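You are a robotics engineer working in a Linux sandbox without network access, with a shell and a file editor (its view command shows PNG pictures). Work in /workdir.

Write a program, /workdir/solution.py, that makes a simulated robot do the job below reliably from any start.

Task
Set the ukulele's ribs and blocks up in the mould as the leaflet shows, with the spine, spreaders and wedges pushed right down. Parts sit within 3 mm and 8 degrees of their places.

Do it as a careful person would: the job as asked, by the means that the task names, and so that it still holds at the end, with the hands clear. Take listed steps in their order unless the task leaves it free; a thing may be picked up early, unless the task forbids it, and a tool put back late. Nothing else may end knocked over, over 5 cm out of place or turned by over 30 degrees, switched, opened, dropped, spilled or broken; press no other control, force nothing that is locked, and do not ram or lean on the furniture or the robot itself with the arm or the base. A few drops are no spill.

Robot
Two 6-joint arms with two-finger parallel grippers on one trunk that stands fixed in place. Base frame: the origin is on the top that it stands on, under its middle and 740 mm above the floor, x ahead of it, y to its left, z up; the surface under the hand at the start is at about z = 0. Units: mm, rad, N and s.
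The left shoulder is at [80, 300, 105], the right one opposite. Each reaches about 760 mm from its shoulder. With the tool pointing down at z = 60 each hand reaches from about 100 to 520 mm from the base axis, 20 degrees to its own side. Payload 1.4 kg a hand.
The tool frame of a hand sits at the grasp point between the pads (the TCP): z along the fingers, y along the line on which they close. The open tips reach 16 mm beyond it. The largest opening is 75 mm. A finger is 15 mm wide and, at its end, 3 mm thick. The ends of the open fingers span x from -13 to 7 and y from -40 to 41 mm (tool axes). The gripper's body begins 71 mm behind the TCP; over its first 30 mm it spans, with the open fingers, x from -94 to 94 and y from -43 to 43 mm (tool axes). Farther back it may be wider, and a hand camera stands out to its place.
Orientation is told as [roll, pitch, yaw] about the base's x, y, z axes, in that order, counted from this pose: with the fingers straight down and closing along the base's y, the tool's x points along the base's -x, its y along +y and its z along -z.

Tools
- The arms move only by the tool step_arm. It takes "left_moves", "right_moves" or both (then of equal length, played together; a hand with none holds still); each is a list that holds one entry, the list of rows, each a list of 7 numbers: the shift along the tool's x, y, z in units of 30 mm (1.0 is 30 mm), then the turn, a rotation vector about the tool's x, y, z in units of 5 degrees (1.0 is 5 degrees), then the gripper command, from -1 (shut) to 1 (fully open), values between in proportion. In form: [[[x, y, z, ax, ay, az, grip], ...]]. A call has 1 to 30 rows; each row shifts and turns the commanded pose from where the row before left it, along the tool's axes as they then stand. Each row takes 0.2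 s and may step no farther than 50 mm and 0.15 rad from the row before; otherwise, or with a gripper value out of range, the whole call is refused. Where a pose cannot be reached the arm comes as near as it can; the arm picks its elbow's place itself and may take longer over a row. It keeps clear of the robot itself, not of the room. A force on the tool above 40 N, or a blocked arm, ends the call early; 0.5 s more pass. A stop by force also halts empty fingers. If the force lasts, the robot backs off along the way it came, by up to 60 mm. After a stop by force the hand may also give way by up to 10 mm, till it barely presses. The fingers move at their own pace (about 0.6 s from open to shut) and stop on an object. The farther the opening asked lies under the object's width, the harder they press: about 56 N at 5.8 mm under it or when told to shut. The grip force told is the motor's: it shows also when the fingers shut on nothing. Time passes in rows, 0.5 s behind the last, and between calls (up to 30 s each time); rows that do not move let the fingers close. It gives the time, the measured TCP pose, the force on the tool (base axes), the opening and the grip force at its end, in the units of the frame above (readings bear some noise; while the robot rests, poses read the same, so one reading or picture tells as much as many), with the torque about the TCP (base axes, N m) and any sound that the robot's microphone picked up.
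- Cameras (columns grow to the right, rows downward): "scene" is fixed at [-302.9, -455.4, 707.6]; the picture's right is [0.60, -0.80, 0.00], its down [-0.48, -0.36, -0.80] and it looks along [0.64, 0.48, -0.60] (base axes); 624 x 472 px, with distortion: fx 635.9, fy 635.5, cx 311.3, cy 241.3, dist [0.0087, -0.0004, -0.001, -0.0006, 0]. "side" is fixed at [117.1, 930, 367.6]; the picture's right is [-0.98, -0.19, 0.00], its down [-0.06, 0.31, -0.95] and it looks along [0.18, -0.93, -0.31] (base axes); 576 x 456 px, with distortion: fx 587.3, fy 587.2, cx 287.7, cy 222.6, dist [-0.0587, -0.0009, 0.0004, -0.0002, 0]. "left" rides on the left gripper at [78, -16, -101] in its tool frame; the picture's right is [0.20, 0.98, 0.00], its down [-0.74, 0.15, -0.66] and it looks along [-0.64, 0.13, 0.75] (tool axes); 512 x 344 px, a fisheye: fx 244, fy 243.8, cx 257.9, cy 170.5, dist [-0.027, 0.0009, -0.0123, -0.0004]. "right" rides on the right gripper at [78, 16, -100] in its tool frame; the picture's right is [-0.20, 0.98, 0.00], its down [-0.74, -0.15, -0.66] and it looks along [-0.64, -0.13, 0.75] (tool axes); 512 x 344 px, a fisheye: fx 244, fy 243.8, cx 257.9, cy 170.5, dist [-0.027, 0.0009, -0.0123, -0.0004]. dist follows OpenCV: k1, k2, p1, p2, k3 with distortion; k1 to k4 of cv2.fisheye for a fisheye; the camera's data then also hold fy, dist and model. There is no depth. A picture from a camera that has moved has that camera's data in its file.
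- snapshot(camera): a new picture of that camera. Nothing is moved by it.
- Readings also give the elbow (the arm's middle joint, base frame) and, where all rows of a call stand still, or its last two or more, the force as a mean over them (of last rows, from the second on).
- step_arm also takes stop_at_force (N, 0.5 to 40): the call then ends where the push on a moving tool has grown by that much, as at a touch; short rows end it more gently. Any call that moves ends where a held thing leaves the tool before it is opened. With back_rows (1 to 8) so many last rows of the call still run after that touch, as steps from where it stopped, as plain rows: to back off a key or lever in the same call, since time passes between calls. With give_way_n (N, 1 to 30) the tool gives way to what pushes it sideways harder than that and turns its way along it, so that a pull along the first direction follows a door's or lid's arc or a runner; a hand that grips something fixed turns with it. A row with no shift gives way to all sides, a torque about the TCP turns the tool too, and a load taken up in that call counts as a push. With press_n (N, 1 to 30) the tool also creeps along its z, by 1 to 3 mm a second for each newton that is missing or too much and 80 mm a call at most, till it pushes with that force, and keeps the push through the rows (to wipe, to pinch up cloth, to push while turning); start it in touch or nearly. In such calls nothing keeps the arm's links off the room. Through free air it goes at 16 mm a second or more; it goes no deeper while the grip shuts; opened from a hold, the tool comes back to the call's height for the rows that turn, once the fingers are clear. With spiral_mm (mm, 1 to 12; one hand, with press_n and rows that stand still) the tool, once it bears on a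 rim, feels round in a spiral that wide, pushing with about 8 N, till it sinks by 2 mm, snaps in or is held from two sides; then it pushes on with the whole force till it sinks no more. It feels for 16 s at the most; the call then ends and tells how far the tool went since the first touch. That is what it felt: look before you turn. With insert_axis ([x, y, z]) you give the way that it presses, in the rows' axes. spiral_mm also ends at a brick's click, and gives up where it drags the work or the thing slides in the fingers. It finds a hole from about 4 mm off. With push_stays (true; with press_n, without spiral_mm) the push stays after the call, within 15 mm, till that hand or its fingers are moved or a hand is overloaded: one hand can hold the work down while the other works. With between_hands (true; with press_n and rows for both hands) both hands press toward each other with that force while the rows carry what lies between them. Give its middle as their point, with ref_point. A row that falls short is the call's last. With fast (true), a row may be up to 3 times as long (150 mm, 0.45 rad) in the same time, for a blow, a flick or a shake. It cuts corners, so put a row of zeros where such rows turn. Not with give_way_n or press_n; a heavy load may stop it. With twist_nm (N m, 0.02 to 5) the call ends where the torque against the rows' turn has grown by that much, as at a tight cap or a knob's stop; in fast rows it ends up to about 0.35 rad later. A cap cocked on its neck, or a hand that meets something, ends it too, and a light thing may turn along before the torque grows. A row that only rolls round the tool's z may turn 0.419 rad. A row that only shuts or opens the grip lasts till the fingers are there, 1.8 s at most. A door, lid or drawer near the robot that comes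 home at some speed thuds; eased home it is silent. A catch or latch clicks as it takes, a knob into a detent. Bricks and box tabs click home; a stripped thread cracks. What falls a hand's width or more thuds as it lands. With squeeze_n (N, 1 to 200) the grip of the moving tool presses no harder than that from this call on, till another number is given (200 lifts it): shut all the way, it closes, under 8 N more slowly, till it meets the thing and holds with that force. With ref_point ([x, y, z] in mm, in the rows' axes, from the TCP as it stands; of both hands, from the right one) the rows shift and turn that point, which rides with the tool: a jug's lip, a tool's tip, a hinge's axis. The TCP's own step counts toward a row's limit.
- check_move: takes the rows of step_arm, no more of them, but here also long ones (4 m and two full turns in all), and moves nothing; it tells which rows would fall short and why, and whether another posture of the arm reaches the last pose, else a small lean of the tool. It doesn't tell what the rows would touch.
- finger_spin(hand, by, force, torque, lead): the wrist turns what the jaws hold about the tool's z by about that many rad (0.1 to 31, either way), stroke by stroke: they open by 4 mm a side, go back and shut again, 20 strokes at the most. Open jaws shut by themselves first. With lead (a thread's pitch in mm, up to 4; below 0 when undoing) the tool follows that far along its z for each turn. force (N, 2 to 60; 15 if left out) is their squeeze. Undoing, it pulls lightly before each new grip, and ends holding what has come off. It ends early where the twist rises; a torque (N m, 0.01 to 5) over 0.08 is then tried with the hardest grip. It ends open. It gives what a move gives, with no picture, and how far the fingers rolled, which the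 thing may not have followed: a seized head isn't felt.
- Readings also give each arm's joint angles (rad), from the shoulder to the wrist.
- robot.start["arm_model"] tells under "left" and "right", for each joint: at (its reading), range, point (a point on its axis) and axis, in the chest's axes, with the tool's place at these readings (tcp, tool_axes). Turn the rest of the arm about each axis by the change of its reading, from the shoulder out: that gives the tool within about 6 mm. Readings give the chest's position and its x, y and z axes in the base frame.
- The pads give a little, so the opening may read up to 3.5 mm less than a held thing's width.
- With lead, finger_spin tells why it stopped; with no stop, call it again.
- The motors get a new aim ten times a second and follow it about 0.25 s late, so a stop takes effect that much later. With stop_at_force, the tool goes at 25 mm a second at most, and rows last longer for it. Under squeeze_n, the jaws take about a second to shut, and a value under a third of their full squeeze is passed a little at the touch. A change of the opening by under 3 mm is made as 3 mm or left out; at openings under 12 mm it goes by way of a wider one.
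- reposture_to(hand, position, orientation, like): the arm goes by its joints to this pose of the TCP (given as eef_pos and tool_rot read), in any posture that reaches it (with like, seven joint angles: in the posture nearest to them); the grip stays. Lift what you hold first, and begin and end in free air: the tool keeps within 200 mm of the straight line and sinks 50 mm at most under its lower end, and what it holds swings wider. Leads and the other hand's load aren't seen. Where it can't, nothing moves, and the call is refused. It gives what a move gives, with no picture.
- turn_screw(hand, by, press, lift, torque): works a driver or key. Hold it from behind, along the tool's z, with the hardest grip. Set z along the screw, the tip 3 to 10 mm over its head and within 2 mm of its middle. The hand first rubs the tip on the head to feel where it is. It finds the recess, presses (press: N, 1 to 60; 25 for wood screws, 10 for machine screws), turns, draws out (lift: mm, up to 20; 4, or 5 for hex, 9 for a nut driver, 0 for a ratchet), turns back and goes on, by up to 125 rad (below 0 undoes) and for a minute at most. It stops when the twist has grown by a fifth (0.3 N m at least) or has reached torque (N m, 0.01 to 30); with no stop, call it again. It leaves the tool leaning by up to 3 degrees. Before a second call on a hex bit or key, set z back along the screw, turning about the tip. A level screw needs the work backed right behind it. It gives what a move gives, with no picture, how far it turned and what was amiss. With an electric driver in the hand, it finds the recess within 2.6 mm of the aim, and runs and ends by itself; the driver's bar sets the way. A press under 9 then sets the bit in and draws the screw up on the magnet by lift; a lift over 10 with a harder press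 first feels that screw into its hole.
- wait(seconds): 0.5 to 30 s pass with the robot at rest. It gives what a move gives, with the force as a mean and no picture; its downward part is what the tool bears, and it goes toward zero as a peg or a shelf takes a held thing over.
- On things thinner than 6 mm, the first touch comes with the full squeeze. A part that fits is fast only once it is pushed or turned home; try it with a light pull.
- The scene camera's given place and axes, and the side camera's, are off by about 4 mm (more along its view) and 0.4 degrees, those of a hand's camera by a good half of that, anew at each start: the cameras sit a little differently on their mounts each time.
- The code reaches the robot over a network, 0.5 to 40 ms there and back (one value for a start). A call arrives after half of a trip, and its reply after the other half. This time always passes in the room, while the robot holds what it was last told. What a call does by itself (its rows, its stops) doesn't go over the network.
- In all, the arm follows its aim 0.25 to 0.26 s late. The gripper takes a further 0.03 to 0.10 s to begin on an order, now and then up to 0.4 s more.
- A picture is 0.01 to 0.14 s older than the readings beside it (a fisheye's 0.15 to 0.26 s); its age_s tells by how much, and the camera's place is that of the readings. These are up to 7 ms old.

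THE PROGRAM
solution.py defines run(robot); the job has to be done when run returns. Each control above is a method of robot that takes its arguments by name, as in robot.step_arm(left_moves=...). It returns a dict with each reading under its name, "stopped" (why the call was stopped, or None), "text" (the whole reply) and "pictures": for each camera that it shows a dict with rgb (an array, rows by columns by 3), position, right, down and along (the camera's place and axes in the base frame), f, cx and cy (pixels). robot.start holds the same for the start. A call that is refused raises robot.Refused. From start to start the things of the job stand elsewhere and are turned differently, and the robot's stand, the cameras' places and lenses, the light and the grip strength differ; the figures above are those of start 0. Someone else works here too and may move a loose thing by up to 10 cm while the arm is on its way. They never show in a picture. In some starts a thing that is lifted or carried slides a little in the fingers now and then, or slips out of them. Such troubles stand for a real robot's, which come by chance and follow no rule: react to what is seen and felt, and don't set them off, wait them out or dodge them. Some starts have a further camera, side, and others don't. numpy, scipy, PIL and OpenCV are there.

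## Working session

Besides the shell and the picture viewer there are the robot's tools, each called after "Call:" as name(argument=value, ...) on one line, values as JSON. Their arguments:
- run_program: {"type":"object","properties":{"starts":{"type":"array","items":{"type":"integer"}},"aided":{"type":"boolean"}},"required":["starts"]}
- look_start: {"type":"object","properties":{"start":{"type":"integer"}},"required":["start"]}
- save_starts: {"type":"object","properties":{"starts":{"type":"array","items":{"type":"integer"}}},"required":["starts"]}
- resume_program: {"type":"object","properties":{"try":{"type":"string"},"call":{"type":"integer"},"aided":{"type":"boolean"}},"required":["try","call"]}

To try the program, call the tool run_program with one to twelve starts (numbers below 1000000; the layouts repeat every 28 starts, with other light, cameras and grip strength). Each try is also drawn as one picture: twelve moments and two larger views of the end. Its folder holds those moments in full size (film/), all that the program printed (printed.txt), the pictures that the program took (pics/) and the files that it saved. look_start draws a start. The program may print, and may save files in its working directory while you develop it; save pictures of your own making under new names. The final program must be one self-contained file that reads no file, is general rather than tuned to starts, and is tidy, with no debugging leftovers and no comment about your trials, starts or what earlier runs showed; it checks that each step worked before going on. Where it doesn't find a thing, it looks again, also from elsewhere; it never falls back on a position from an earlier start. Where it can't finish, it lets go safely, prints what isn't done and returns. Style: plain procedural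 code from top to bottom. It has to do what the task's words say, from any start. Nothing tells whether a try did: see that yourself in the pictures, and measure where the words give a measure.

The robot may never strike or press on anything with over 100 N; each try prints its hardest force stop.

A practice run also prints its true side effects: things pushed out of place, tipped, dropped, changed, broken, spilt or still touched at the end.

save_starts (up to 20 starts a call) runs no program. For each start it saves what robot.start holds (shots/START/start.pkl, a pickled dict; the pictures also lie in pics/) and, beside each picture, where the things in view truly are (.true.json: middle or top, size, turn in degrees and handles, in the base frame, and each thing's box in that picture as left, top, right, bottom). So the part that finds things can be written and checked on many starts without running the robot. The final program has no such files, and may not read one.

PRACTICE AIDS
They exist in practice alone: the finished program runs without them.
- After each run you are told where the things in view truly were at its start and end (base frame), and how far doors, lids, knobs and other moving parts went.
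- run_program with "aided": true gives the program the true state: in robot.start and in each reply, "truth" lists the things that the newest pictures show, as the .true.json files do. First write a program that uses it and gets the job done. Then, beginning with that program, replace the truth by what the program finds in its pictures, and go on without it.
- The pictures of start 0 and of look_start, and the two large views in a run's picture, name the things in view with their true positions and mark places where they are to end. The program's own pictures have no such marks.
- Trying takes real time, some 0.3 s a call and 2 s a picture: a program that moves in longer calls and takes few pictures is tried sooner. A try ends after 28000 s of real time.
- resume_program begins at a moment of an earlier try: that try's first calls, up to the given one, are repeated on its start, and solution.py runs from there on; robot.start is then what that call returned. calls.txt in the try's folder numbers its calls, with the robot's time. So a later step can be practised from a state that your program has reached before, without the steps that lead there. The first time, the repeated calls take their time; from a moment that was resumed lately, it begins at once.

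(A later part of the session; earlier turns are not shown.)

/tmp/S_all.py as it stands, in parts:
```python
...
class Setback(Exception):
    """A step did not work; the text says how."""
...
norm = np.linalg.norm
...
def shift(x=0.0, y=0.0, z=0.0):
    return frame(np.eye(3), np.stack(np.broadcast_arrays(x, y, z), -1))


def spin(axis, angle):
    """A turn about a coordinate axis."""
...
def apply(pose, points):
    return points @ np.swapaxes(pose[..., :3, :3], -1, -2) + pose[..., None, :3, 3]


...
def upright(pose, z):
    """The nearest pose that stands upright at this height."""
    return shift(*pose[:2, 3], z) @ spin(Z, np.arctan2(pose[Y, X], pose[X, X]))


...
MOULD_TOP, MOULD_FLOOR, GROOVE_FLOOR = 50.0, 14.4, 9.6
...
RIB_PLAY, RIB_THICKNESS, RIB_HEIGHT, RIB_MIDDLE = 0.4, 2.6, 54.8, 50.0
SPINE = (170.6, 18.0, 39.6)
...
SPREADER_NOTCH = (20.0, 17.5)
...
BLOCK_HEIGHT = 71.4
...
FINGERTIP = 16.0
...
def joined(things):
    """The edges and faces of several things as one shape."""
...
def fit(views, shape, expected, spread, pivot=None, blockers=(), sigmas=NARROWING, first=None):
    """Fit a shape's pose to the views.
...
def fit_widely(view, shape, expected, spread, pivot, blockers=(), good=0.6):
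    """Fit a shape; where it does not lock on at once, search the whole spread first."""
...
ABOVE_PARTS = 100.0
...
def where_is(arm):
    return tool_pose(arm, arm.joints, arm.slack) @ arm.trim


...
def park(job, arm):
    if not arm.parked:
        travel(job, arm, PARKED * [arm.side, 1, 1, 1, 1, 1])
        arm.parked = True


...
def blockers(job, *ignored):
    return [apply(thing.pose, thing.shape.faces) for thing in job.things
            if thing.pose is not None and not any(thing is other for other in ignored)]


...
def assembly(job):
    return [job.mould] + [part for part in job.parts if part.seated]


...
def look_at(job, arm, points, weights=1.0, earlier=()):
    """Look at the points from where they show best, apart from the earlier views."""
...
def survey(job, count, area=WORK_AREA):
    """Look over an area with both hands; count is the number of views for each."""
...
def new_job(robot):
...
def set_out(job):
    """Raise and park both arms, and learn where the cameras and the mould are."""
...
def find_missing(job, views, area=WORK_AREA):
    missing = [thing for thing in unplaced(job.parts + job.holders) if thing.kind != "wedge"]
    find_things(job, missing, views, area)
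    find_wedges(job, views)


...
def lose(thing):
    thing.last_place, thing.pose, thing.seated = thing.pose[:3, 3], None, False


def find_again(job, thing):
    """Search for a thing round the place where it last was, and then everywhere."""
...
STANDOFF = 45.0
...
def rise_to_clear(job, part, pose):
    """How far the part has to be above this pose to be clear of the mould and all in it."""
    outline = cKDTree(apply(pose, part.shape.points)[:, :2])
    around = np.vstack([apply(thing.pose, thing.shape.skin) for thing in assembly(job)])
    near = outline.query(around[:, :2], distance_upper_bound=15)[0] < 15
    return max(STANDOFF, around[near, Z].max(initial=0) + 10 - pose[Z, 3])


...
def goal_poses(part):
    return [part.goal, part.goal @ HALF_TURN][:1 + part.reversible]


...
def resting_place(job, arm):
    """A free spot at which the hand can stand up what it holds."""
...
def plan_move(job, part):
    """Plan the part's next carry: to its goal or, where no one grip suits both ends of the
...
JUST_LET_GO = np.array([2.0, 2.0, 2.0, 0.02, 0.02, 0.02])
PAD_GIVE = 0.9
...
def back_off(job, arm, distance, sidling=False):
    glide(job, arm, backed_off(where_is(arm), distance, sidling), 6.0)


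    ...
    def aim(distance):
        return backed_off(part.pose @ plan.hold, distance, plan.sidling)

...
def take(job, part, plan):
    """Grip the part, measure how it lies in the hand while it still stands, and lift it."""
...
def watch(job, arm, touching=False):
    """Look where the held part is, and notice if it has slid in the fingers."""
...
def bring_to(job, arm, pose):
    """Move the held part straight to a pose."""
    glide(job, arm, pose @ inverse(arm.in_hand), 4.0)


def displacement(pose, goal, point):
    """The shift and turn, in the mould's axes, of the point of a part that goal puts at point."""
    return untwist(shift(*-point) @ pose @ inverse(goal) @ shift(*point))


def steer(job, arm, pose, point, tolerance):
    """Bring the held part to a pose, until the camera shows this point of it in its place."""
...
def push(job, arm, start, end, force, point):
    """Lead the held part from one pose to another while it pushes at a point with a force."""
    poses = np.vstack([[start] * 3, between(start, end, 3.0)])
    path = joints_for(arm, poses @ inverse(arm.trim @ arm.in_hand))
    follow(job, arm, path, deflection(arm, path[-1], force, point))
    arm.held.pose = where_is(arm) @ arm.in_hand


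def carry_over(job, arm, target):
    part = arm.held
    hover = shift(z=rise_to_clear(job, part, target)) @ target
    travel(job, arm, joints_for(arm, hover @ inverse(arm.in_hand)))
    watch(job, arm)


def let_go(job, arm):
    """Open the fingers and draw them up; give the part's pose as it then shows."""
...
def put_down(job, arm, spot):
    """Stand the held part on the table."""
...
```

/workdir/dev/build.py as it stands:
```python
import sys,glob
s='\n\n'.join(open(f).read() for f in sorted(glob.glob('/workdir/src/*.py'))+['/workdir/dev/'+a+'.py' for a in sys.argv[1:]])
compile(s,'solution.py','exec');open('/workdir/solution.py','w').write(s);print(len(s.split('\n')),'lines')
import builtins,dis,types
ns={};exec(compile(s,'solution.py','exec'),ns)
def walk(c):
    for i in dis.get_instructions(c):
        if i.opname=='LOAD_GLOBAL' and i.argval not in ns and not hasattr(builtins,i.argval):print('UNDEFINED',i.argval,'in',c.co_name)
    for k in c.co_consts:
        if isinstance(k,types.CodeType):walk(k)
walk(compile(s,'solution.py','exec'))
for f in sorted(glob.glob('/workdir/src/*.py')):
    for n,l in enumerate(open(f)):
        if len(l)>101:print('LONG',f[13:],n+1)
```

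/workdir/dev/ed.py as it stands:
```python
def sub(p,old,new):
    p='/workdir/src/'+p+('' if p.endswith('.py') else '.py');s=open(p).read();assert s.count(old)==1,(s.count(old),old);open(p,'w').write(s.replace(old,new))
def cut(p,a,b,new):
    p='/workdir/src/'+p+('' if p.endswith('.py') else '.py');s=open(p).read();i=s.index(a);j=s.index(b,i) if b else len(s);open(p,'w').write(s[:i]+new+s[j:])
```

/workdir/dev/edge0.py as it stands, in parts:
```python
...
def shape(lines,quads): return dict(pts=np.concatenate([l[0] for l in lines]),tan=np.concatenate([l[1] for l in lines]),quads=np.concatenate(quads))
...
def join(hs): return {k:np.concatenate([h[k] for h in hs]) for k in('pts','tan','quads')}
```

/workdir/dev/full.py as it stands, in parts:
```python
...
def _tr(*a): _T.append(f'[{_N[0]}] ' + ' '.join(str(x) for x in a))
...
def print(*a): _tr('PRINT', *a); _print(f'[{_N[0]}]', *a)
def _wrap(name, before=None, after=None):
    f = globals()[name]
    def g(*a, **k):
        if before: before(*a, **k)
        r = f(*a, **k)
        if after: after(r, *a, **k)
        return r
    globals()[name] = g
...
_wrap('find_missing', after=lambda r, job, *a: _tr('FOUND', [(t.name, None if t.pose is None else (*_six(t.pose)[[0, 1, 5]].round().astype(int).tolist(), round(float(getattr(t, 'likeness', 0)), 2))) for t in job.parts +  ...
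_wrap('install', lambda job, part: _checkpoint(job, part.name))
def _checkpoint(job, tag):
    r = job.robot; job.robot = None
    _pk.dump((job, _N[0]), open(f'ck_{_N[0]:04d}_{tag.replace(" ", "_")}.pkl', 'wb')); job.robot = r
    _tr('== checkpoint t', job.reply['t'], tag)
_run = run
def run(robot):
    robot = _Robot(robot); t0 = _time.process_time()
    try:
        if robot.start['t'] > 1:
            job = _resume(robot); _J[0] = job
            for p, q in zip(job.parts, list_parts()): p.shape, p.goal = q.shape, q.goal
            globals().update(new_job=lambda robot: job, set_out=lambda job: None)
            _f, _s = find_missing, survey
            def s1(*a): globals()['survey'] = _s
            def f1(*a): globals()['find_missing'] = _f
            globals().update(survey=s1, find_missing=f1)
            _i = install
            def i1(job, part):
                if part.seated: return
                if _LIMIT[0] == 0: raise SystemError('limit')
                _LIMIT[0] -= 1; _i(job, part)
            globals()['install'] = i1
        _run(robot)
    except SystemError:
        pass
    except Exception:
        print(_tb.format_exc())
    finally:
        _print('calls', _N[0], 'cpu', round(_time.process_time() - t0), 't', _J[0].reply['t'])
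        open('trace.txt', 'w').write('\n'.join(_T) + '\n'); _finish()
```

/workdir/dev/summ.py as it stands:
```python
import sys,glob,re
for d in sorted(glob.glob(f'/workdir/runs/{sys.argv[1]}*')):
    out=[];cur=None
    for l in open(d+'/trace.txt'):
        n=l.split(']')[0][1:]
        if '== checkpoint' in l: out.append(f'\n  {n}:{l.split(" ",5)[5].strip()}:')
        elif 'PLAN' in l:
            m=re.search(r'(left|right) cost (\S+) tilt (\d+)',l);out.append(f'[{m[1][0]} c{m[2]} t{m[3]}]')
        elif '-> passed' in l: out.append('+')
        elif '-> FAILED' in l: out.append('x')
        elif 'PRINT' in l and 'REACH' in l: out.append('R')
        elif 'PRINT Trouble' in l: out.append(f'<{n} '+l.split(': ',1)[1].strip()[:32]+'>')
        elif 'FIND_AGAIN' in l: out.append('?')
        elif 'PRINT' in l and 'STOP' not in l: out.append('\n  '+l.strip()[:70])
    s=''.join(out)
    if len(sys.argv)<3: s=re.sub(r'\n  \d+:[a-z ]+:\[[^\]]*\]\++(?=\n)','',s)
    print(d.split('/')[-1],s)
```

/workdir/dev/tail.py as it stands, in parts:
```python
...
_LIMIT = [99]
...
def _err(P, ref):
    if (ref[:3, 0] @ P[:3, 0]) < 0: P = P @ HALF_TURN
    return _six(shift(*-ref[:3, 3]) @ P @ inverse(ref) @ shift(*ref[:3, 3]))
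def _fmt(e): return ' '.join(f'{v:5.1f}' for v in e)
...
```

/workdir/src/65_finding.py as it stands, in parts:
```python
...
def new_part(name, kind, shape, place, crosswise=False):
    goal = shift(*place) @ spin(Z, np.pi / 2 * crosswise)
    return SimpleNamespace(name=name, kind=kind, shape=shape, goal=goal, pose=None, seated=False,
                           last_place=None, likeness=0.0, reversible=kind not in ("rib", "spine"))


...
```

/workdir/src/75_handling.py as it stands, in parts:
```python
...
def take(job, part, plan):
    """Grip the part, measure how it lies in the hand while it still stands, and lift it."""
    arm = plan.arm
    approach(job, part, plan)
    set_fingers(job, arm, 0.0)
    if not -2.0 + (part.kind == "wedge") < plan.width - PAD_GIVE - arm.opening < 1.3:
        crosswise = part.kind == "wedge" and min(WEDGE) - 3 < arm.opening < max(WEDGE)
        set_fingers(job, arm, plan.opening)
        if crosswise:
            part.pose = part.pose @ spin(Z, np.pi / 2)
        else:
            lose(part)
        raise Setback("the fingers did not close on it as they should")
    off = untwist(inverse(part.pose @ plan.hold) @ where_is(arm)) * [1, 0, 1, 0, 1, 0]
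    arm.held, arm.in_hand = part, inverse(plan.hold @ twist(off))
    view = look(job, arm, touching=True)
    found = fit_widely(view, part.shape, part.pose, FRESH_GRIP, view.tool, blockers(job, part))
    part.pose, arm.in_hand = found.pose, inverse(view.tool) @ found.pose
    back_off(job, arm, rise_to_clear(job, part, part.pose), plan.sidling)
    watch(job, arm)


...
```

```bash
cd /workdir; cp -r src /workdir/dev/src_036; cat > src/80_seating.py <<'E'
# ---------------------------------------------------------------------------------------------
# Seating a part
#
# The fits are closer than the arm can aim. So a part meets a narrow opening leaning and a little
# aside, dips its lowest corner in, is pushed sideways against the walls, and is then set upright.
# ---------------------------------------------------------------------------------------------

RIB_TOP = MOULD_FLOOR + RIB_HEIGHT
SPINE_TOP = GROOVE_FLOOR + SPINE[Z]
PLACE_TOLERANCE = np.array([2.9, 2.9, 2.3, 0.1, 0.1, 0.1])
DISTURBED = np.array([6.0, 6.0, 3.0, 0.04, 0.04, 0.04])
SECOND_TRIES = 1.2 * np.array([(0, 0), (0, 1), (0, -1), (1, 1), (-1, -1), (0, 0)])
PRESS = 12.0


def new_gate(rim, corner, aside=(0, 0), lean=(0, 0), pushes=(), tolerance=1.0, feeler=None,
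             depth=2.0):
    """A rim that the part's corner has to pass by some depth: how far aside and with what roll
    and pitch it comes, the forces (each with its point) that it is then pushed with, and one
    that keeps it against a wall on the way down."""
    return SimpleNamespace(rise=rim - corner[Z], corner=np.array(corner), aside=np.array(aside),
                           lean=np.radians(lean), pushes=pushes, tolerance=tolerance,
                           feeler=feeler, depth=depth)


def gates(job, part):
    """The rims that the part meets on its way down, from the top."""
    x, y, z = middle = part.goal[:3, 3]
    length, thickness, _ = np.ptp(part.shape.points, axis=0)
    side, out = np.sign(y), np.sign(x)
    if part.kind == "rib":
        tail, waist = (-length / 2, 0, z), (0, 30 * side, MOULD_TOP)
        if len(assembly(job)) == 1:
            return [new_gate(MOULD_TOP, tail, (1.5, -3 * side), (0, -2), [((-2, 0), waist)])]
        return [new_gate(RIB_TOP, tail, (2.2, 4 * side), (4 * side, -2), tolerance=1.5),
                new_gate(MOULD_TOP, tail, (2.2, 2.2 * side), (4 * side, -2),
                         [((-2, 0), tail), ((-2, -2 * side), waist)])]
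    if part.kind == "block":
        corner = (x - out * thickness / 2, -length / 2, z)
        return [new_gate(RIB_TOP, corner, (-5 * out, 2), (3, -6 * out), tolerance=2.5),
                new_gate(MOULD_FLOOR, corner, (-0.5 * out, 2.5), (3, -6 * out),
                         [((-2.5 * out, -2.5), corner)], 1.3, (1.2 * out, 0, -1.5))]
    if part.kind == "spine":
        edge = -thickness / 2
        return [new_gate(MOULD_FLOOR, (x - length / 2, edge, z), (2.5, 2.5), (7, -0.5),
                         [((0, -2), (-40, edge, z)), ((-3, -3), (0, edge, z))], 1.2)]
    if part.kind == "spreader":
        shoulder = (x - thickness / 2, 0, z + SPREADER_NOTCH[1])
        return [new_gate(RIB_TOP, middle, tolerance=1.2, depth=4.0),
                new_gate(RIB_TOP + 1, shoulder, tolerance=0.8, depth=5.0),
                new_gate(SPINE_TOP, shoulder, (1.8, 0), (0, -7), [((-2, 0), shoulder)])]
    corner = (x, -thickness / 2, z)
    return [new_gate(GROOVE_FLOOR + BLOCK_HEIGHT, middle, (-4 * out, 0), tolerance=2.5),
            new_gate(SPINE_TOP, corner, (0.5 * out, 2), (6, -3 * out), tolerance=1.5,
                     feeler=(1.2 * out, 0, -0.5)),
            new_gate(MOULD_FLOOR, corner, (0, 2.2), (11, 0), [((0, -3), corner)], 1.5)]


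def leaning(goal, gate, aside, rise):
    turn = spin(X, gate.lean[0]) @ spin(Y, gate.lean[1])
    return shift(*aside, rise) @ shift(*gate.corner) @ turn @ shift(*-gate.corner) @ goal


def pass_gate(job, arm, goal, gate, aside):
    """Try once to take the held part past a rim; say whether it went."""
    def corner_rise():
        watch(job, arm, touching=True)
        return displacement(arm.held.pose, goal, gate.corner)[Z]

    low = max(gate.rise - gate.depth - 4, 0.0)
    above, below = (leaning(goal, gate, aside, rise) for rise in (gate.rise + 3.5, low))
    steer(job, arm, above, gate.corner + [*aside, gate.rise], gate.tolerance)
    if gate.feeler:
        push(job, arm, above, below, gate.feeler, gate.corner)
    else:
        bring_to(job, arm, below)
    rise = corner_rise()
    if not gate.pushes:
        return rise < gate.rise - gate.depth
    if rise > gate.rise - 0.5:
        push(job, arm, below, below, (0, 0, -2), gate.corner)
        rise = corner_rise()
    eased, dipped = (leaning(goal, gate, (0, 0), z) for z in (max(rise - 1, low), low))
    for force, point in gate.pushes:
        push(job, arm, eased, eased, (*force, -0.7), point)
    push(job, arm, eased, dipped, (*force, -1.5), point)
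    push(job, arm, dipped, shift(z=low) @ goal, (*np.multiply(force, 0.7), -3), point)
    rise = corner_rise()
    off = displacement(arm.held.pose, goal, goal[:3, 3])
    return (rise < gate.rise - gate.depth and np.abs(off[:2]).max() < 3.5
            and off[Z] < max(low - 2.5, 3))


def in_place(pose, goal):
    return (np.abs(displacement(pose, goal, goal[:3, 3])) < PLACE_TOLERANCE).all()


def seat(job, arm, goal):
    """Take the held part down past each rim, and press it home."""
    part, middle = arm.held, goal[:3, 3]
    for gate in gates(job, part):
        for offset in SECOND_TRIES:
            if pass_gate(job, arm, goal, gate, gate.aside + offset):
                break
            rise = displacement(part.pose, goal, gate.corner)[Z]
            back_off(job, arm, max(gate.rise + 7 - rise, 4))
        else:
            raise Setback("it does not go into its place")
    push(job, arm, shift(z=part.pose[Z, 3] - middle[Z]) @ goal, goal, (0, 0, -3), middle)
    outward = 5 * np.sign(middle[Y])
    for press in (PRESS, 2 * PRESS):
        push(job, arm, goal, goal, (0, outward, -press / (1 + abs(outward) / 2)), middle)
        push(job, arm, goal, goal, (0, 0, -1), middle)
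        watch(job, arm, touching=True)
        if in_place(part.pose, goal):
            return
    if not in_place(shift(z=-4) @ part.pose, goal):
        raise Setback("it does not go right down")


def check_seated(job, arm, part, goal, found):
    """Confirm, from other places if need be, that the part stands where it was set."""
    views, hiding = [], blockers(job, part)
    while not (found.quality > 0.35 and in_place(found.pose, goal)):
        if len(views) == 3:
            part.pose, part.seated = found.pose, False
            if found.quality < 0.3:
                lose(part)
            raise Setback(f"the {part.name} did not stay in its place")
        views.append(look_at(job, arm, apply(goal, part.shape.points[::10]), earlier=views))
        astray = fit_widely(views[-1], part.shape, goal, DISTURBED, goal, hiding)
        fits = [fit(views, part.shape, pose, JUST_LET_GO, blockers=hiding)
                for pose in (goal, found.pose, astray.pose)]
        found = max(fits, key=lambda each: each.quality + 0.08 * in_place(each.pose, goal))
    part.pose, part.seated = upright(found.pose, goal[Z, 3]), True


def check_assembly(job):
    """Look whether all that was set in the mould is still in its place."""
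    arm, parts = min(job.arms, key=lambda arm: arm.parked), assembly(job)[1:]
    if parts:
        view = look_at(job, arm, joined(parts).points[::25])
        for part in parts:
            goal = min(goal_poses(part), key=lambda pose: norm(pose - part.pose))
            check_seated(job, arm, part, goal,
                         fit_widely(view, part.shape, goal, DISTURBED, goal, blockers(job, part)))
E
cat > src/90_job.py <<'E'
# ---------------------------------------------------------------------------------------------
# The job
# ---------------------------------------------------------------------------------------------

ATTEMPTS = 8


def empty_hands(job):
    for arm in job.arms:
        if arm.held is not None:
            put_down(job, arm, resting_place(job, arm))


def advance(job, part):
    """Take the part, unless a hand has it already, and bring it to its place or a stopover."""
    if not any(arm.held is part for arm in job.arms):
        empty_hands(job)
        if part.pose is None:
            find_again(job, part)
        part.plan = plan_move(job, part)
        take(job, part, part.plan)
    arm, target = part.plan.arm, part.plan.target
    if target[Z, 3] < GROOVE_FLOOR / 2:
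        put_down(job, arm, target)
    else:
        carry_over(job, arm, target)
        seat(job, arm, target)
        check_seated(job, arm, part, target, let_go(job, arm))


def recover(job):
    """Get the hand clear after a setback. What it holds is put down to be gripped anew, except
    a wedge, which hardly stands by itself."""
    arm = min(job.arms, key=lambda arm: arm.parked)
    part = arm.held
    if part is not None:
        part.pose = where_is(arm) @ arm.in_hand
        if arm.opening < 0.4:
            arm.held = None
            lose(part)
    if arm.held is not None:
        back_off(job, arm, max(rise_to_clear(job, part, part.pose) - STANDOFF / 2, 10))
        if part.kind != "wedge":
            empty_hands(job)
    elif where_is(arm)[Z, 3] < ABOVE_PARTS + FINGERTIP:
        back_off(job, arm, 30)


def assemble(job):
    """Set the parts up in their order, going back to any that turns out to have left its place."""
    while loose := [part for part in job.parts if not part.seated]:
        part = loose[0]
        if part.attempts == ATTEMPTS:
            raise Setback(f"the {part.name} could not be set in its place")
        part.attempts += 1
        try:
            advance(job, part)
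            if len(loose) == 1 and part.seated:
                check_assembly(job)
        except Setback as setback:
            print(f"Trouble while setting the {part.name}: {setback}.")
            for remedy in (recover, check_assembly):
                with contextlib.suppress(Setback):
                    remedy(job)


def withdraw(job):
    """Set down whatever is still held, and park both hands."""
    with contextlib.suppress(Setback):
        empty_hands(job)
    for arm in job.arms:
        with contextlib.suppress(Setback):
            park(job, arm)


def run(robot):
    job = new_job(robot)
    try:
        set_out(job)
        find_missing(job, survey(job, 5))
        assemble(job)
    except Setback as setback:
        print(f"Stopping: {setback}.")
    withdraw(job)
    undone = [part.name for part in job.parts if not part.seated]
    print("Not done: " + ", ".join(undone) if undone else "All parts are in their places.")
E
cat > /tmp/e1.py <<'E'
from ed import *
sub('65_finding','''last_place=None, likeness=0.0, reversible=kind not in ("rib", "spine"))''','''last_place=None, likeness=0.0, reversible=kind not in ("rib", "spine"),
                           plan=None, attempts=0)''')
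sub('75_handling','''    if not -2.0 + (part.kind == "wedge") < plan.width - PAD_GIVE - arm.opening < 1.3:
''','''    too_wide = arm.opening + PAD_GIVE - plan.width
    if not -1.3 < too_wide < (1.0 if part.kind == "wedge" else 2.0):
''')
E
cd dev; PYTHONPATH=.:$PYTHONPATH python3 /tmp/e1.py; python3 - <<'E'
s=open('/workdir/dev/full.py').read()
s=s.replace("_wrap('install', lambda job, part: _checkpoint(job, part.name))","""def _adv(job, part):
    if part.attempts == 1:
        if _LIMIT[0] == 0: raise SystemError('limit')
        _LIMIT[0] -= 1
    if all(a.held is None for a in job.arms):
        part.attempts -= 1; _checkpoint(job, part.name); part.attempts += 1
_wrap('advance', _adv)
_wrap('check_assembly', lambda job: _tr('CHECK_ASSEMBLY'), lambda r, job: _tr('ASSEMBLY OK'))
_wrap('check_seated', lambda job, arm, part, goal, found: _tr('  check', part.name, f'q{found.quality:.2f}/{found.count:.0f}', _fmt(_err(found.pose, goal))))""")
a=s.index("            _i = install");b=s.index("        _run(robot)")
s=s[:a]+s[b:]
s=s.replace("p.shape, p.goal = q.shape, q.goal","p.shape, p.goal, p.attempts, p.plan = q.shape, q.goal, 0, None")
open('/workdir/dev/full.py','w').write(s)
s=open('/workdir/dev/summ.py').read()
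s=s.replace("        elif 'FIND_AGAIN' in l","        elif 'CHECK_ASSEMBLY' in l: out.append('C');c0=int(n)\n        elif 'ASSEMBLY OK' in l: out.append(f'ok{int(n)-c0}')\n        elif 'FIND_AGAIN' in l")
open('/workdir/dev/summ.py','w').write(s)
E
cat > resume.txt <<'E'
036_start97 299 1
036_start103 302 1
036_start100 351 9
036_start101 92 1
036_start99 274 1
035_start93 95 1
036_start104 93 1
036_start105 82 1
E
ls ../runs/035_start93/ck* ../runs/036_start10[45]/ck* | grep right_rib; cd ..; python3 dev/build.py tail full
```

```text
../runs/035_start93/ck_0088_right_rib.pkl
../runs/036_start104/ck_0090_right_rib.pkl
../runs/036_start105/ck_0081_right_rib.pkl
2164 lines
```

```bash
cd /workdir/dev; sed -i 's/035_start93 95/035_start93 88/; s/036_start104 93/036_start104 90/; s/036_start105 82/036_start105 81/' resume.txt; cat resume.txt
```

```text
036_start97 299 1
036_start103 302 1
036_start100 351 9
036_start101 92 1
036_start99 274 1
035_start93 88 1
036_start104 90 1
036_start105 81 1
```

Call:
resume_program(try="036_start101", call=92)

```text
start 101: the program ran to its end; ended at 997 s after 298 calls; force stops 0; side effects: none; picture: runs/038_start101/film.png
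truly, at the start (base frame, mm): bent mahogany rib middle [360.0, -60.0, 28.0], turned -90.0 degrees; bent mahogany rib middle [360.0, 300.0, 28.0], turned 90.0 degrees; wide neck block middle [372.0, -96.0, 36.0], turned -109.0 degrees; narrow tail block middle [313.0, 399.0, 36.0], turned -1.0 degrees; notched spine middle [439.0, -179.0, 20.0], turned -5.0 degrees; long spreader middle [489.0, 396.0, 24.0], turned -3.0 degrees; short spreader middle [103.0, -63.0, 24.0], turned 152.0 degrees; medium spreader middle [209.0, 388.0, 24.0], turned -16.0 degrees; walnut wedge middle [425.0, -32.0, 48.0], turned 0.0 degrees; walnut wedge middle [425.0, 272.0, 48.0], turned 0.0 degrees; brass thumb nut middle [278.0, 458.0, 5.0], turned -90.0 degrees; brass saddle middle [328.0, 456.0, 7.0], turned -90.0 degrees; brass thumb nut middle [278.0, 507.0, 5.0], turned -90.0 degrees; brass saddle middle [328.0, 504.0, 7.0], turned -90.0 degrees; brass thumb nut middle [278.0, 556.0, 5.0], turned -90.0 degrees; brass saddle middle [328.0, 552.0, 7.0], turned -90.0 degrees
truly, at the end (base frame, mm): bent mahogany rib middle [359.0, 80.0, 43.0], turned -90.0 degrees; bent mahogany rib middle [360.0, 160.0, 43.0], turned 90.0 degrees; wide neck block middle [372.0, -96.0, 36.0], turned -109.0 degrees; narrow tail block middle [313.0, 399.0, 36.0], turned -1.0 degrees; notched spine middle [439.0, -179.0, 20.0], turned -5.0 degrees; long spreader middle [489.0, 396.0, 24.0], turned -3.0 degrees; short spreader middle [103.0, -63.0, 24.0], turned 152.0 degrees; medium spreader middle [209.0, 388.0, 24.0], turned -16.0 degrees; walnut wedge middle [425.0, -32.0, 48.0], turned 0.0 degrees; walnut wedge middle [425.0, 272.0, 48.0], turned 0.0 degrees; large volume potentiometer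 middle [119.0, -435.0, 18.0], turned -90.0 degrees; large volume potentiometer middle [189.0, -435.0, 18.0], turned -90.0 degrees; brass thumb nut middle [278.0, 458.0, 5.0], turned -90.0 degrees; blue tone potentiometer middle [259.0, -435.0, 18.0], turned -90.0 degrees; tapered control panel middle [120.0, -600.0, 11.0], turned -90.0 degrees; white spacer collar middle [227.0, 548.0, 4.0], turned -90.0 degrees
[98] Trouble while setting the right rib: the fingers did not get round it.
[133]    [133] REACH ["left hand out of reach, approached as far as the arm can: row 1 (row 1: the arm can't take that pose from this posture; short by 0.0 mm and 0.087 rad)"]
[133] Trouble while setting the right rib: the hand fell short of a pose.
[183] Trouble while setting the right rib: the right rib was not found.
[223] Trouble while setting the right rib: the right rib was not found.
[263] Trouble while setting the right rib: the right rib was not found.
[304] Trouble while setting the right rib: the right rib was not found.
[344] Trouble while setting the right rib: the right rib was not found.
[386] Trouble while setting the right rib: the right rib was not found.
[388] Stopping: the right rib could not be set in its place.
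[390] Not done: right rib, neck block, tail block, spine, long spreader, short spreader, medium spreader, neck wedge, tail wedge
calls 390 cpu 79 t 996.9
```

Call:
resume_program(try="036_start97", call=299)

```text
start 97: the program ran to its end; ended at 609 s after 78 calls; force stops 0; side effects: none; picture: runs/039_start97/film.png
truly, at the start (base frame, mm): bent mahogany rib middle [349.0, -63.0, 28.0], turned -89.0 degrees; bent mahogany rib middle [360.0, 300.0, 28.0], turned 90.0 degrees; wide neck block middle [343.0, -34.0, 36.0], turned -79.0 degrees; narrow tail block middle [161.0, 228.0, 36.0], turned -127.0 degrees; notched spine middle [502.0, -151.0, 20.0], turned -1.0 degrees; long spreader middle [444.0, 401.0, 24.0], turned 20.0 degrees; short spreader middle [160.0, -149.0, 24.0], turned -104.0 degrees; medium spreader middle [154.0, 409.0, 24.0], turned 36.0 degrees; walnut wedge middle [425.0, -32.0, 48.0], turned 0.0 degrees; walnut wedge middle [425.0, 272.0, 48.0], turned 0.0 degrees; black jack socket middle [328.0, -435.0, 11.0], turned -90.0 degrees; brass saddle middle [328.0, 456.0, 7.0], turned -90.0 degrees; blue tone potentiometer middle [259.0, -435.0, 18.0], turned -90.0 degrees; brass thumb nut middle [278.0, 458.0, 5.0], turned -90.0 degrees; brass saddle middle [328.0, 504.0, 7.0], turned -90.0 degrees; leaflet middle [632.0, 166.0, 133.0], turned -90.0 degrees
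truly, at the end (base frame, mm): bent mahogany rib middle [360.0, 79.0, 43.0], turned -90.0 degrees; bent mahogany rib middle [360.0, 161.0, 43.0], turned 90.0 degrees; wide neck block middle [466.0, 119.0, 46.0], turned -90.0 degrees; narrow tail block middle [253.0, 120.0, 46.0], turned 89.0 degrees; notched spine middle [358.0, 121.0, 30.0], turned 0.0 degrees; long spreader middle [300.0, 120.0, 39.0], turned -90.0 degrees; short spreader middle [381.0, 121.0, 39.0], turned -91.0 degrees; medium spreader middle [154.0, 409.0, 24.0], turned 36.0 degrees; walnut wedge middle [425.0, -32.0, 48.0], turned 0.0 degrees; walnut wedge middle [425.0, 272.0, 48.0], turned 0.0 degrees; large volume potentiometer middle [119.0, -435.0, 18.0], turned -90.0 degrees; large volume potentiometer middle [189.0, -435.0, 18.0], turned -90.0 degrees; blue tone potentiometer middle [259.0, -435.0, 18.0], turned -90.0 degrees; tapered control panel middle [120.0, -600.0, 11.0], turned -90.0 degrees; leaflet middle [632.0, 166.0, 133.0], turned -90.0 degrees; black jack socket middle [328.0, -435.0, 11.0], turned -90.0 degrees
calls 377 cpu 17 t 609.4
```

```bash
cd /workdir; for d in $(ls -d runs/03[89]*); do echo $d; cut -c1-150 $d/trace.txt; done
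```

```text
runs/038_start101
[92] == checkpoint t 210.6 right rib
[92] PLAN right rib left cost 3.3 tilt 16 tcp [-30.6 -25.3  56.5] open 23 w 2.6 src [  -1. -188.    0.] tgt [  0. -50.  14.   0.]
[98] PRINT Trouble while setting the right rib: the fingers did not get round it.
[99] CHECK_ASSEMBLY
[101]   check left rib q0.67/193   0.3   0.0   0.4  -0.1   0.2  -0.4
[101] SEATED left rib   0.3   0.0   0.0   0.0   0.0  -0.4 t 227.8
[101] ASSEMBLY OK
[101] == checkpoint t 227.8 right rib
[101] PLAN right rib left cost 3.4 tilt 16 tcp [-30.6 -25.3  56.5] open 23 w 2.6 src [   0. -190.   -0.] tgt [  0. -50.  14.   0.]
[111]    watch  -1.1 -139.5  32.9  -1.2  -1.5   6.7 q0.72/311 op3.0 [-3  8 -3] ih   1.1   0.4   3.9   0.6  -1.2   0.4
[111] TAKEN right rib off plan  -2.6   1.5   2.7  -0.6  -1.4   7.0 op 3.0
[113]    watch  -1.4   0.6  61.7  -0.2   0.7  -0.3 q0.68/529 op3.0 [ 2 -5  2] ih 
[113]   gate rise 54.8 aside [ 2.2 -4. ]
[115]    watch   1.2  -2.1  66.1  -3.9  -1.8  -0.1 q0.72/581 op3.0 [ 2 -5  1] ih 
[117]    watch   3.4  -4.0  65.8  -4.4  -2.3   0.3 q0.74/588 op3.0 [-2  4 -2] ih 
[119]    watch   2.8  -1.9  55.4  -3.3  -2.0   0.0 q0.70/566 op3.0 [0 0 3] ih 
[119]   -> passed
[119]   gate rise 35.6 aside [ 2.2 -2.2]
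[121]    watch   2.1  -3.6  45.9  -3.7  -1.8  -0.3 q0.70/567 op3.0 [ 2 -5  1] ih 
[123]    watch   1.2  -1.7  38.2  -4.2  -1.7   0.2 q0.69/547 op3.0 [ 1 -5  2] ih 
[128]    watch  -0.4   0.8  25.6  -0.1   0.7   0.6 q0.67/501 op3.0 [ 1  4 -1] ih 
[128]   -> passed
[132]    watch  -0.6  -0.8   1.9  -0.8  -0.3   0.6 q0.65/485 op3.0 [1 0 4] ih 
[133] PRINT    [133] REACH ["left hand out of reach, approached as far as the arm can: row 1 (row 1: the arm can't take that pose from this posture; s
[133] PRINT Trouble while setting the right rib: the hand fell short of a pose.
[138]    watch  11.1 322.6  31.6   0.1   1.7  66.9 q0.00/0 FREE op12.2 [ 0 -1  1] ih 
[140]    watch  17.1 327.4  -5.5  -0.1  -0.1  66.5 q0.00/0 FREE op12.2 [ 1 -1  2] ih 
[144] LETGO q0.12/164  15.4 281.7  -1.2  -0.3  -0.4 -114.6
[144] CHECK_ASSEMBLY
[146]   check left rib q0.60/292  -0.0  -0.1   0.5   1.1  -0.2  -0.3
[146] SEATED left rib  -0.0  -0.1   0.0   0.0   0.0  -0.3 t 296.7
[146] ASSEMBLY OK
[146] == checkpoint t 296.7 right rib
[146] FIND_AGAIN right rib
[154] FOUND [('right rib', None), ('neck block', (11, -215, -108, 0.53)), ('tail block', (-48, 278, 178, 0.63)), ('spine', (79, -298, -5, 0.52)), ('lo
[183] FOUND [('right rib', None), ('neck block', (11, -215, -108, 0.53)), ('tail block', (-48, 278, 178, 0.63)), ('spine', (79, -298, -5, 0.52)), ('lo
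[183] PRINT Trouble while setting the right rib: the right rib was not found.
[183] CHECK_ASSEMBLY
[185]   check left rib q0.62/251  -0.0   0.2   0.4   0.9   0.2  -0.1
[185] SEATED left rib  -0.0   0.2   0.0   0.0   0.0  -0.1 t 403.1
[185] ASSEMBLY OK
[185] == checkpoint t 403.1 right rib
[185] FIND_AGAIN right rib
[195] FOUND [('right rib', None), ('neck block', (11, -215, -108, 0.53)), ('tail block', (-48, 278, 178, 0.63)), ('spine', (79, -298, -5, 0.52)), ('lo
[223] FOUND [('right rib', None), ('neck block', (11, -215, -108, 0.53)), ('tail block', (-48, 278, 178, 0.63)), ('spine', (79, -298, -5, 0.52)), ('lo
[223] PRINT Trouble while setting the right rib: the right rib was not found.
[223] CHECK_ASSEMBLY
[225]   check left rib q0.60/256  -0.0   0.4   0.5   1.4   0.3   0.1
[225] SEATED left rib  -0.0   0.4   0.0   0.0   0.0   0.1 t 517.0
[225] ASSEMBLY OK
[225] == checkpoint t 517.0 right rib
[225] FIND_AGAIN right rib
[235] FOUND [('right rib', None), ('neck block', (11, -215, -108, 0.53)), ('tail block', (-48, 278, 178, 0.63)), ('spine', (79, -298, -5, 0.52)), ('lo
[263] FOUND [('right rib', None), ('neck block', (11, -215, -108, 0.53)), ('tail block', (-48, 278, 178, 0.63)), ('spine', (79, -298, -5, 0.52)), ('lo
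[263] PRINT Trouble while setting the right rib: the right rib was not found.
[263] CHECK_ASSEMBLY
[265]   check left rib q0.60/252   0.2   0.2   0.5   1.0   0.3  -0.0
[265] SEATED left rib   0.2   0.2   0.0   0.0   0.0  -0.0 t 630.7
[265] ASSEMBLY OK
[265] == checkpoint t 630.7 right rib
[265] FIND_AGAIN right rib
[275] FOUND [('right rib', None), ('neck block', (11, -215, -108, 0.53)), ('tail block', (-48, 278, 178, 0.63)), ('spine', (79, -298, -5, 0.52)), ('lo
[304] FOUND [('right rib', None), ('neck block', (11, -215, -108, 0.53)), ('tail block', (-48, 278, 178, 0.63)), ('spine', (79, -298, -5, 0.52)), ('lo
[304] PRINT Trouble while setting the right rib: the right rib was not found.
[304] CHECK_ASSEMBLY
[306]   check left rib q0.61/251   0.3   0.6   0.2   1.2   0.5   0.1
[306] SEATED left rib   0.3   0.6   0.0   0.0   0.0   0.2 t 747.0
[306] ASSEMBLY OK
[306] == checkpoint t 747.0 right rib
[306] FIND_AGAIN right rib
[316] FOUND [('right rib', None), ('neck block', (11, -215, -108, 0.53)), ('tail block', (-48, 278, 178, 0.63)), ('spine', (79, -298, -5, 0.52)), ('lo
[344] FOUND [('right rib', None), ('neck block', (11, -215, -108, 0.53)), ('tail block', (-48, 278, 178, 0.63)), ('spine', (79, -298, -5, 0.52)), ('lo
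[344] PRINT Trouble while setting the right rib: the right rib was not found.
[344] CHECK_ASSEMBLY
[347]   check left rib q0.60/247   0.1   0.4   0.6   1.0   0.5   0.1
[347] SEATED left rib   0.1   0.4   0.0   0.0   0.0   0.2 t 867.5
[347] ASSEMBLY OK
[347] == checkpoint t 867.5 right rib
[347] FIND_AGAIN right rib
[357] FOUND [('right rib', None), ('neck block', (11, -215, -108, 0.53)), ('tail block', (-48, 278, 178, 0.63)), ('spine', (79, -298, -5, 0.52)), ('lo
[386] FOUND [('right rib', None), ('neck block', (11, -215, -108, 0.53)), ('tail block', (-48, 278, 178, 0.63)), ('spine', (79, -298, -5, 0.52)), ('lo
[386] PRINT Trouble while setting the right rib: the right rib was not found.
[386] CHECK_ASSEMBLY
[388]   check left rib q0.61/254   0.3  -0.3   1.3   1.0   0.1  -0.2
[388] SEATED left rib   0.3  -0.3   0.0   0.0   0.0  -0.2 t 985.6
[388] ASSEMBLY OK
[388] PRINT Stopping: the right rib could not be set in its place.
[390] PRINT Not done: right rib, neck block, tail block, spine, long spreader, short spreader, medium spreader, neck wedge, tail wedge
runs/039_start97
[299] == checkpoint t 525.6 short spreader
[299] PLAN short spreader left cost 2.3 tilt 8 tcp [-31.3   0.   36.2] open 36 w 16.0 src [-199. -269. -104.] tgt [ 22.   0.  14. -90.]
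[311]    watch -222.3 -271.4  31.8   0.3   0.4 -15.1 q0.00/0 FREE op15.2 [-2  6 -2] ih 
[311] TAKEN short spreader off plan  -0.3   0.1   2.5   0.0  -0.3  -0.3 op 15.2
[313]    watch   1.0   0.3  66.6   0.0  -0.6   0.2 q0.56/1321 op15.2 [ 0 -1  1] ih 
[313]   gate rise 54.8 aside [0. 0.]
[315]    watch  -0.8   1.1  58.1   0.3   0.3  -0.2 q0.55/1307 op15.2 [0 0 1] ih 
[317]    watch   1.0  -1.1  48.8  -0.2  -0.0   0.1 q0.56/1292 op15.2 [ 6 -2  1] ih 
[317]   -> passed
[317]   gate rise 38.3 aside [0. 0.]
[319]    watch   0.3  -0.9  42.7  -0.4  -0.1   0.3 q0.55/1281 op15.2 [ 5 -2  2] ih 
[321]    watch   0.2  -0.9  42.5  -0.4  -0.1   0.3 q0.54/1283 op15.2 [-1 -1  2] ih 
[323]    watch   0.2  -0.8  41.9  -0.3  -0.0  -0.1 q0.54/1281 op15.2 [-6  0  0] ih 
[325]    watch   1.3  -1.1  38.0  -0.5  -0.2   0.5 q0.56/1266 op15.2 [ 2 -3 11] ih 
[325]   -> FAILED
[326]   gate rise 38.3 aside [0.  1.2]
[328]    watch   0.4  -0.7  44.8  -0.4  -0.5  -0.1 q0.54/1284 op15.2 [-4  0 -1] ih 
[330]    watch   0.4  -0.8  43.7  -0.4  -0.4  -0.4 q0.53/1284 op15.2 [-5 -1 -1] ih 
[332]    watch   0.5  -0.7  41.7  -0.2  -0.1  -0.5 q0.53/1279 op15.2 [-4  0 -2] ih 
[334]    watch   0.6  -0.6  41.8  -0.3  -0.1  -0.3 q0.52/1280 op15.2 [ 4 -5  1] ih 
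[336]    watch   1.6  -1.0  38.5  -0.7  -1.0   0.6 q0.55/1265 op15.2 [-1 -4 12] ih 
[336]   -> FAILED
[337]   gate rise 38.3 aside [ 0.  -1.2]
[339]    watch  -0.2  -0.6  34.7   0.3   0.7  -0.4 q0.52/1263 op15.2 [-5  2 -3] ih 
[341]    watch  -1.7   0.4  43.3   0.3   0.2  -0.4 q0.50/1282 op15.2 [ 1  0 -2] ih 
[343]    watch  -3.1  -0.8  37.2   0.4   0.3   0.3 q0.54/1281 op15.2 [1 1 5] ih 
[345]    watch  -3.5  -0.6  38.3   0.2   1.1   0.0 q0.55/1280 op15.2 [-6  1 -2] ih 
[347]    watch  -2.3  -0.9  37.9  -0.5  -0.6  -0.1 q0.54/1277 op15.2 [ 3 -4  4] ih 
[347]   -> FAILED
[348]   gate rise 38.3 aside [1.2 1.2]
[350]    watch   0.6  -0.0  41.2  -0.3   0.2  -0.2 q0.50/1271 FREE op15.2 [-5  0 -1] ih 
[352]    watch   0.5   0.0  39.9  -0.5   0.5  -0.3 q0.50/1271 op15.2 [-4  0 -2] ih 
[354]    watch   1.2   0.5  41.8  -0.1   0.2  -0.1 q0.50/1272 op15.2 [ 0 -1 -3] ih 
[356]    watch   5.8  -0.6  32.3   0.0  -1.1   0.1 q0.55/1247 op15.2 [ 5 -2  1] ih 
[356]   -> passed
[356]   gate rise 17.3 aside [1.8 0. ]
[358]    watch   3.4  -0.5  18.4   0.4  -6.8   0.1 q0.54/1137 op15.2 [ 5 -3  0] ih 
[360]    watch   2.7  -0.5  21.4  -0.1  -6.6   0.0 q0.54/1149 op15.2 [ 0 -1 -4] ih 
[362]    watch   2.6  -0.6  21.9  -0.1  -6.5  -0.1 q0.55/1151 op15.2 [ 2 -2  0] ih 
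[364]    watch   4.8  -0.6  22.2  -0.1  -7.0  -0.0 q0.54/1152 op15.2 [ 3 -4  0] ih 
[366]    watch   6.5  -0.6  16.8  -0.1  -7.5   0.0 q0.55/1106 op15.2 [-1 -2  8] ih 
[370]    watch  -1.1  -0.3   1.7   0.3   1.4  -0.2 q0.55/979 op15.2 [-4  1 -2] ih 
[370]   -> passed
[374]    watch  -0.5  -0.4   0.1  -0.5  -0.2  -0.5 q0.54/961 op15.2 [ 2 -3  2] ih 
[377] LETGO q0.76/79  22.0   0.2  14.0  -0.3  -0.4 -90.4
[377]   check short spreader q0.76/79  -0.5   0.2  -0.4  -0.4  -0.1  -0.4
[377] SEATED short spreader  -0.5   0.2   0.0   0.0   0.0  -0.4 t 609.4
```

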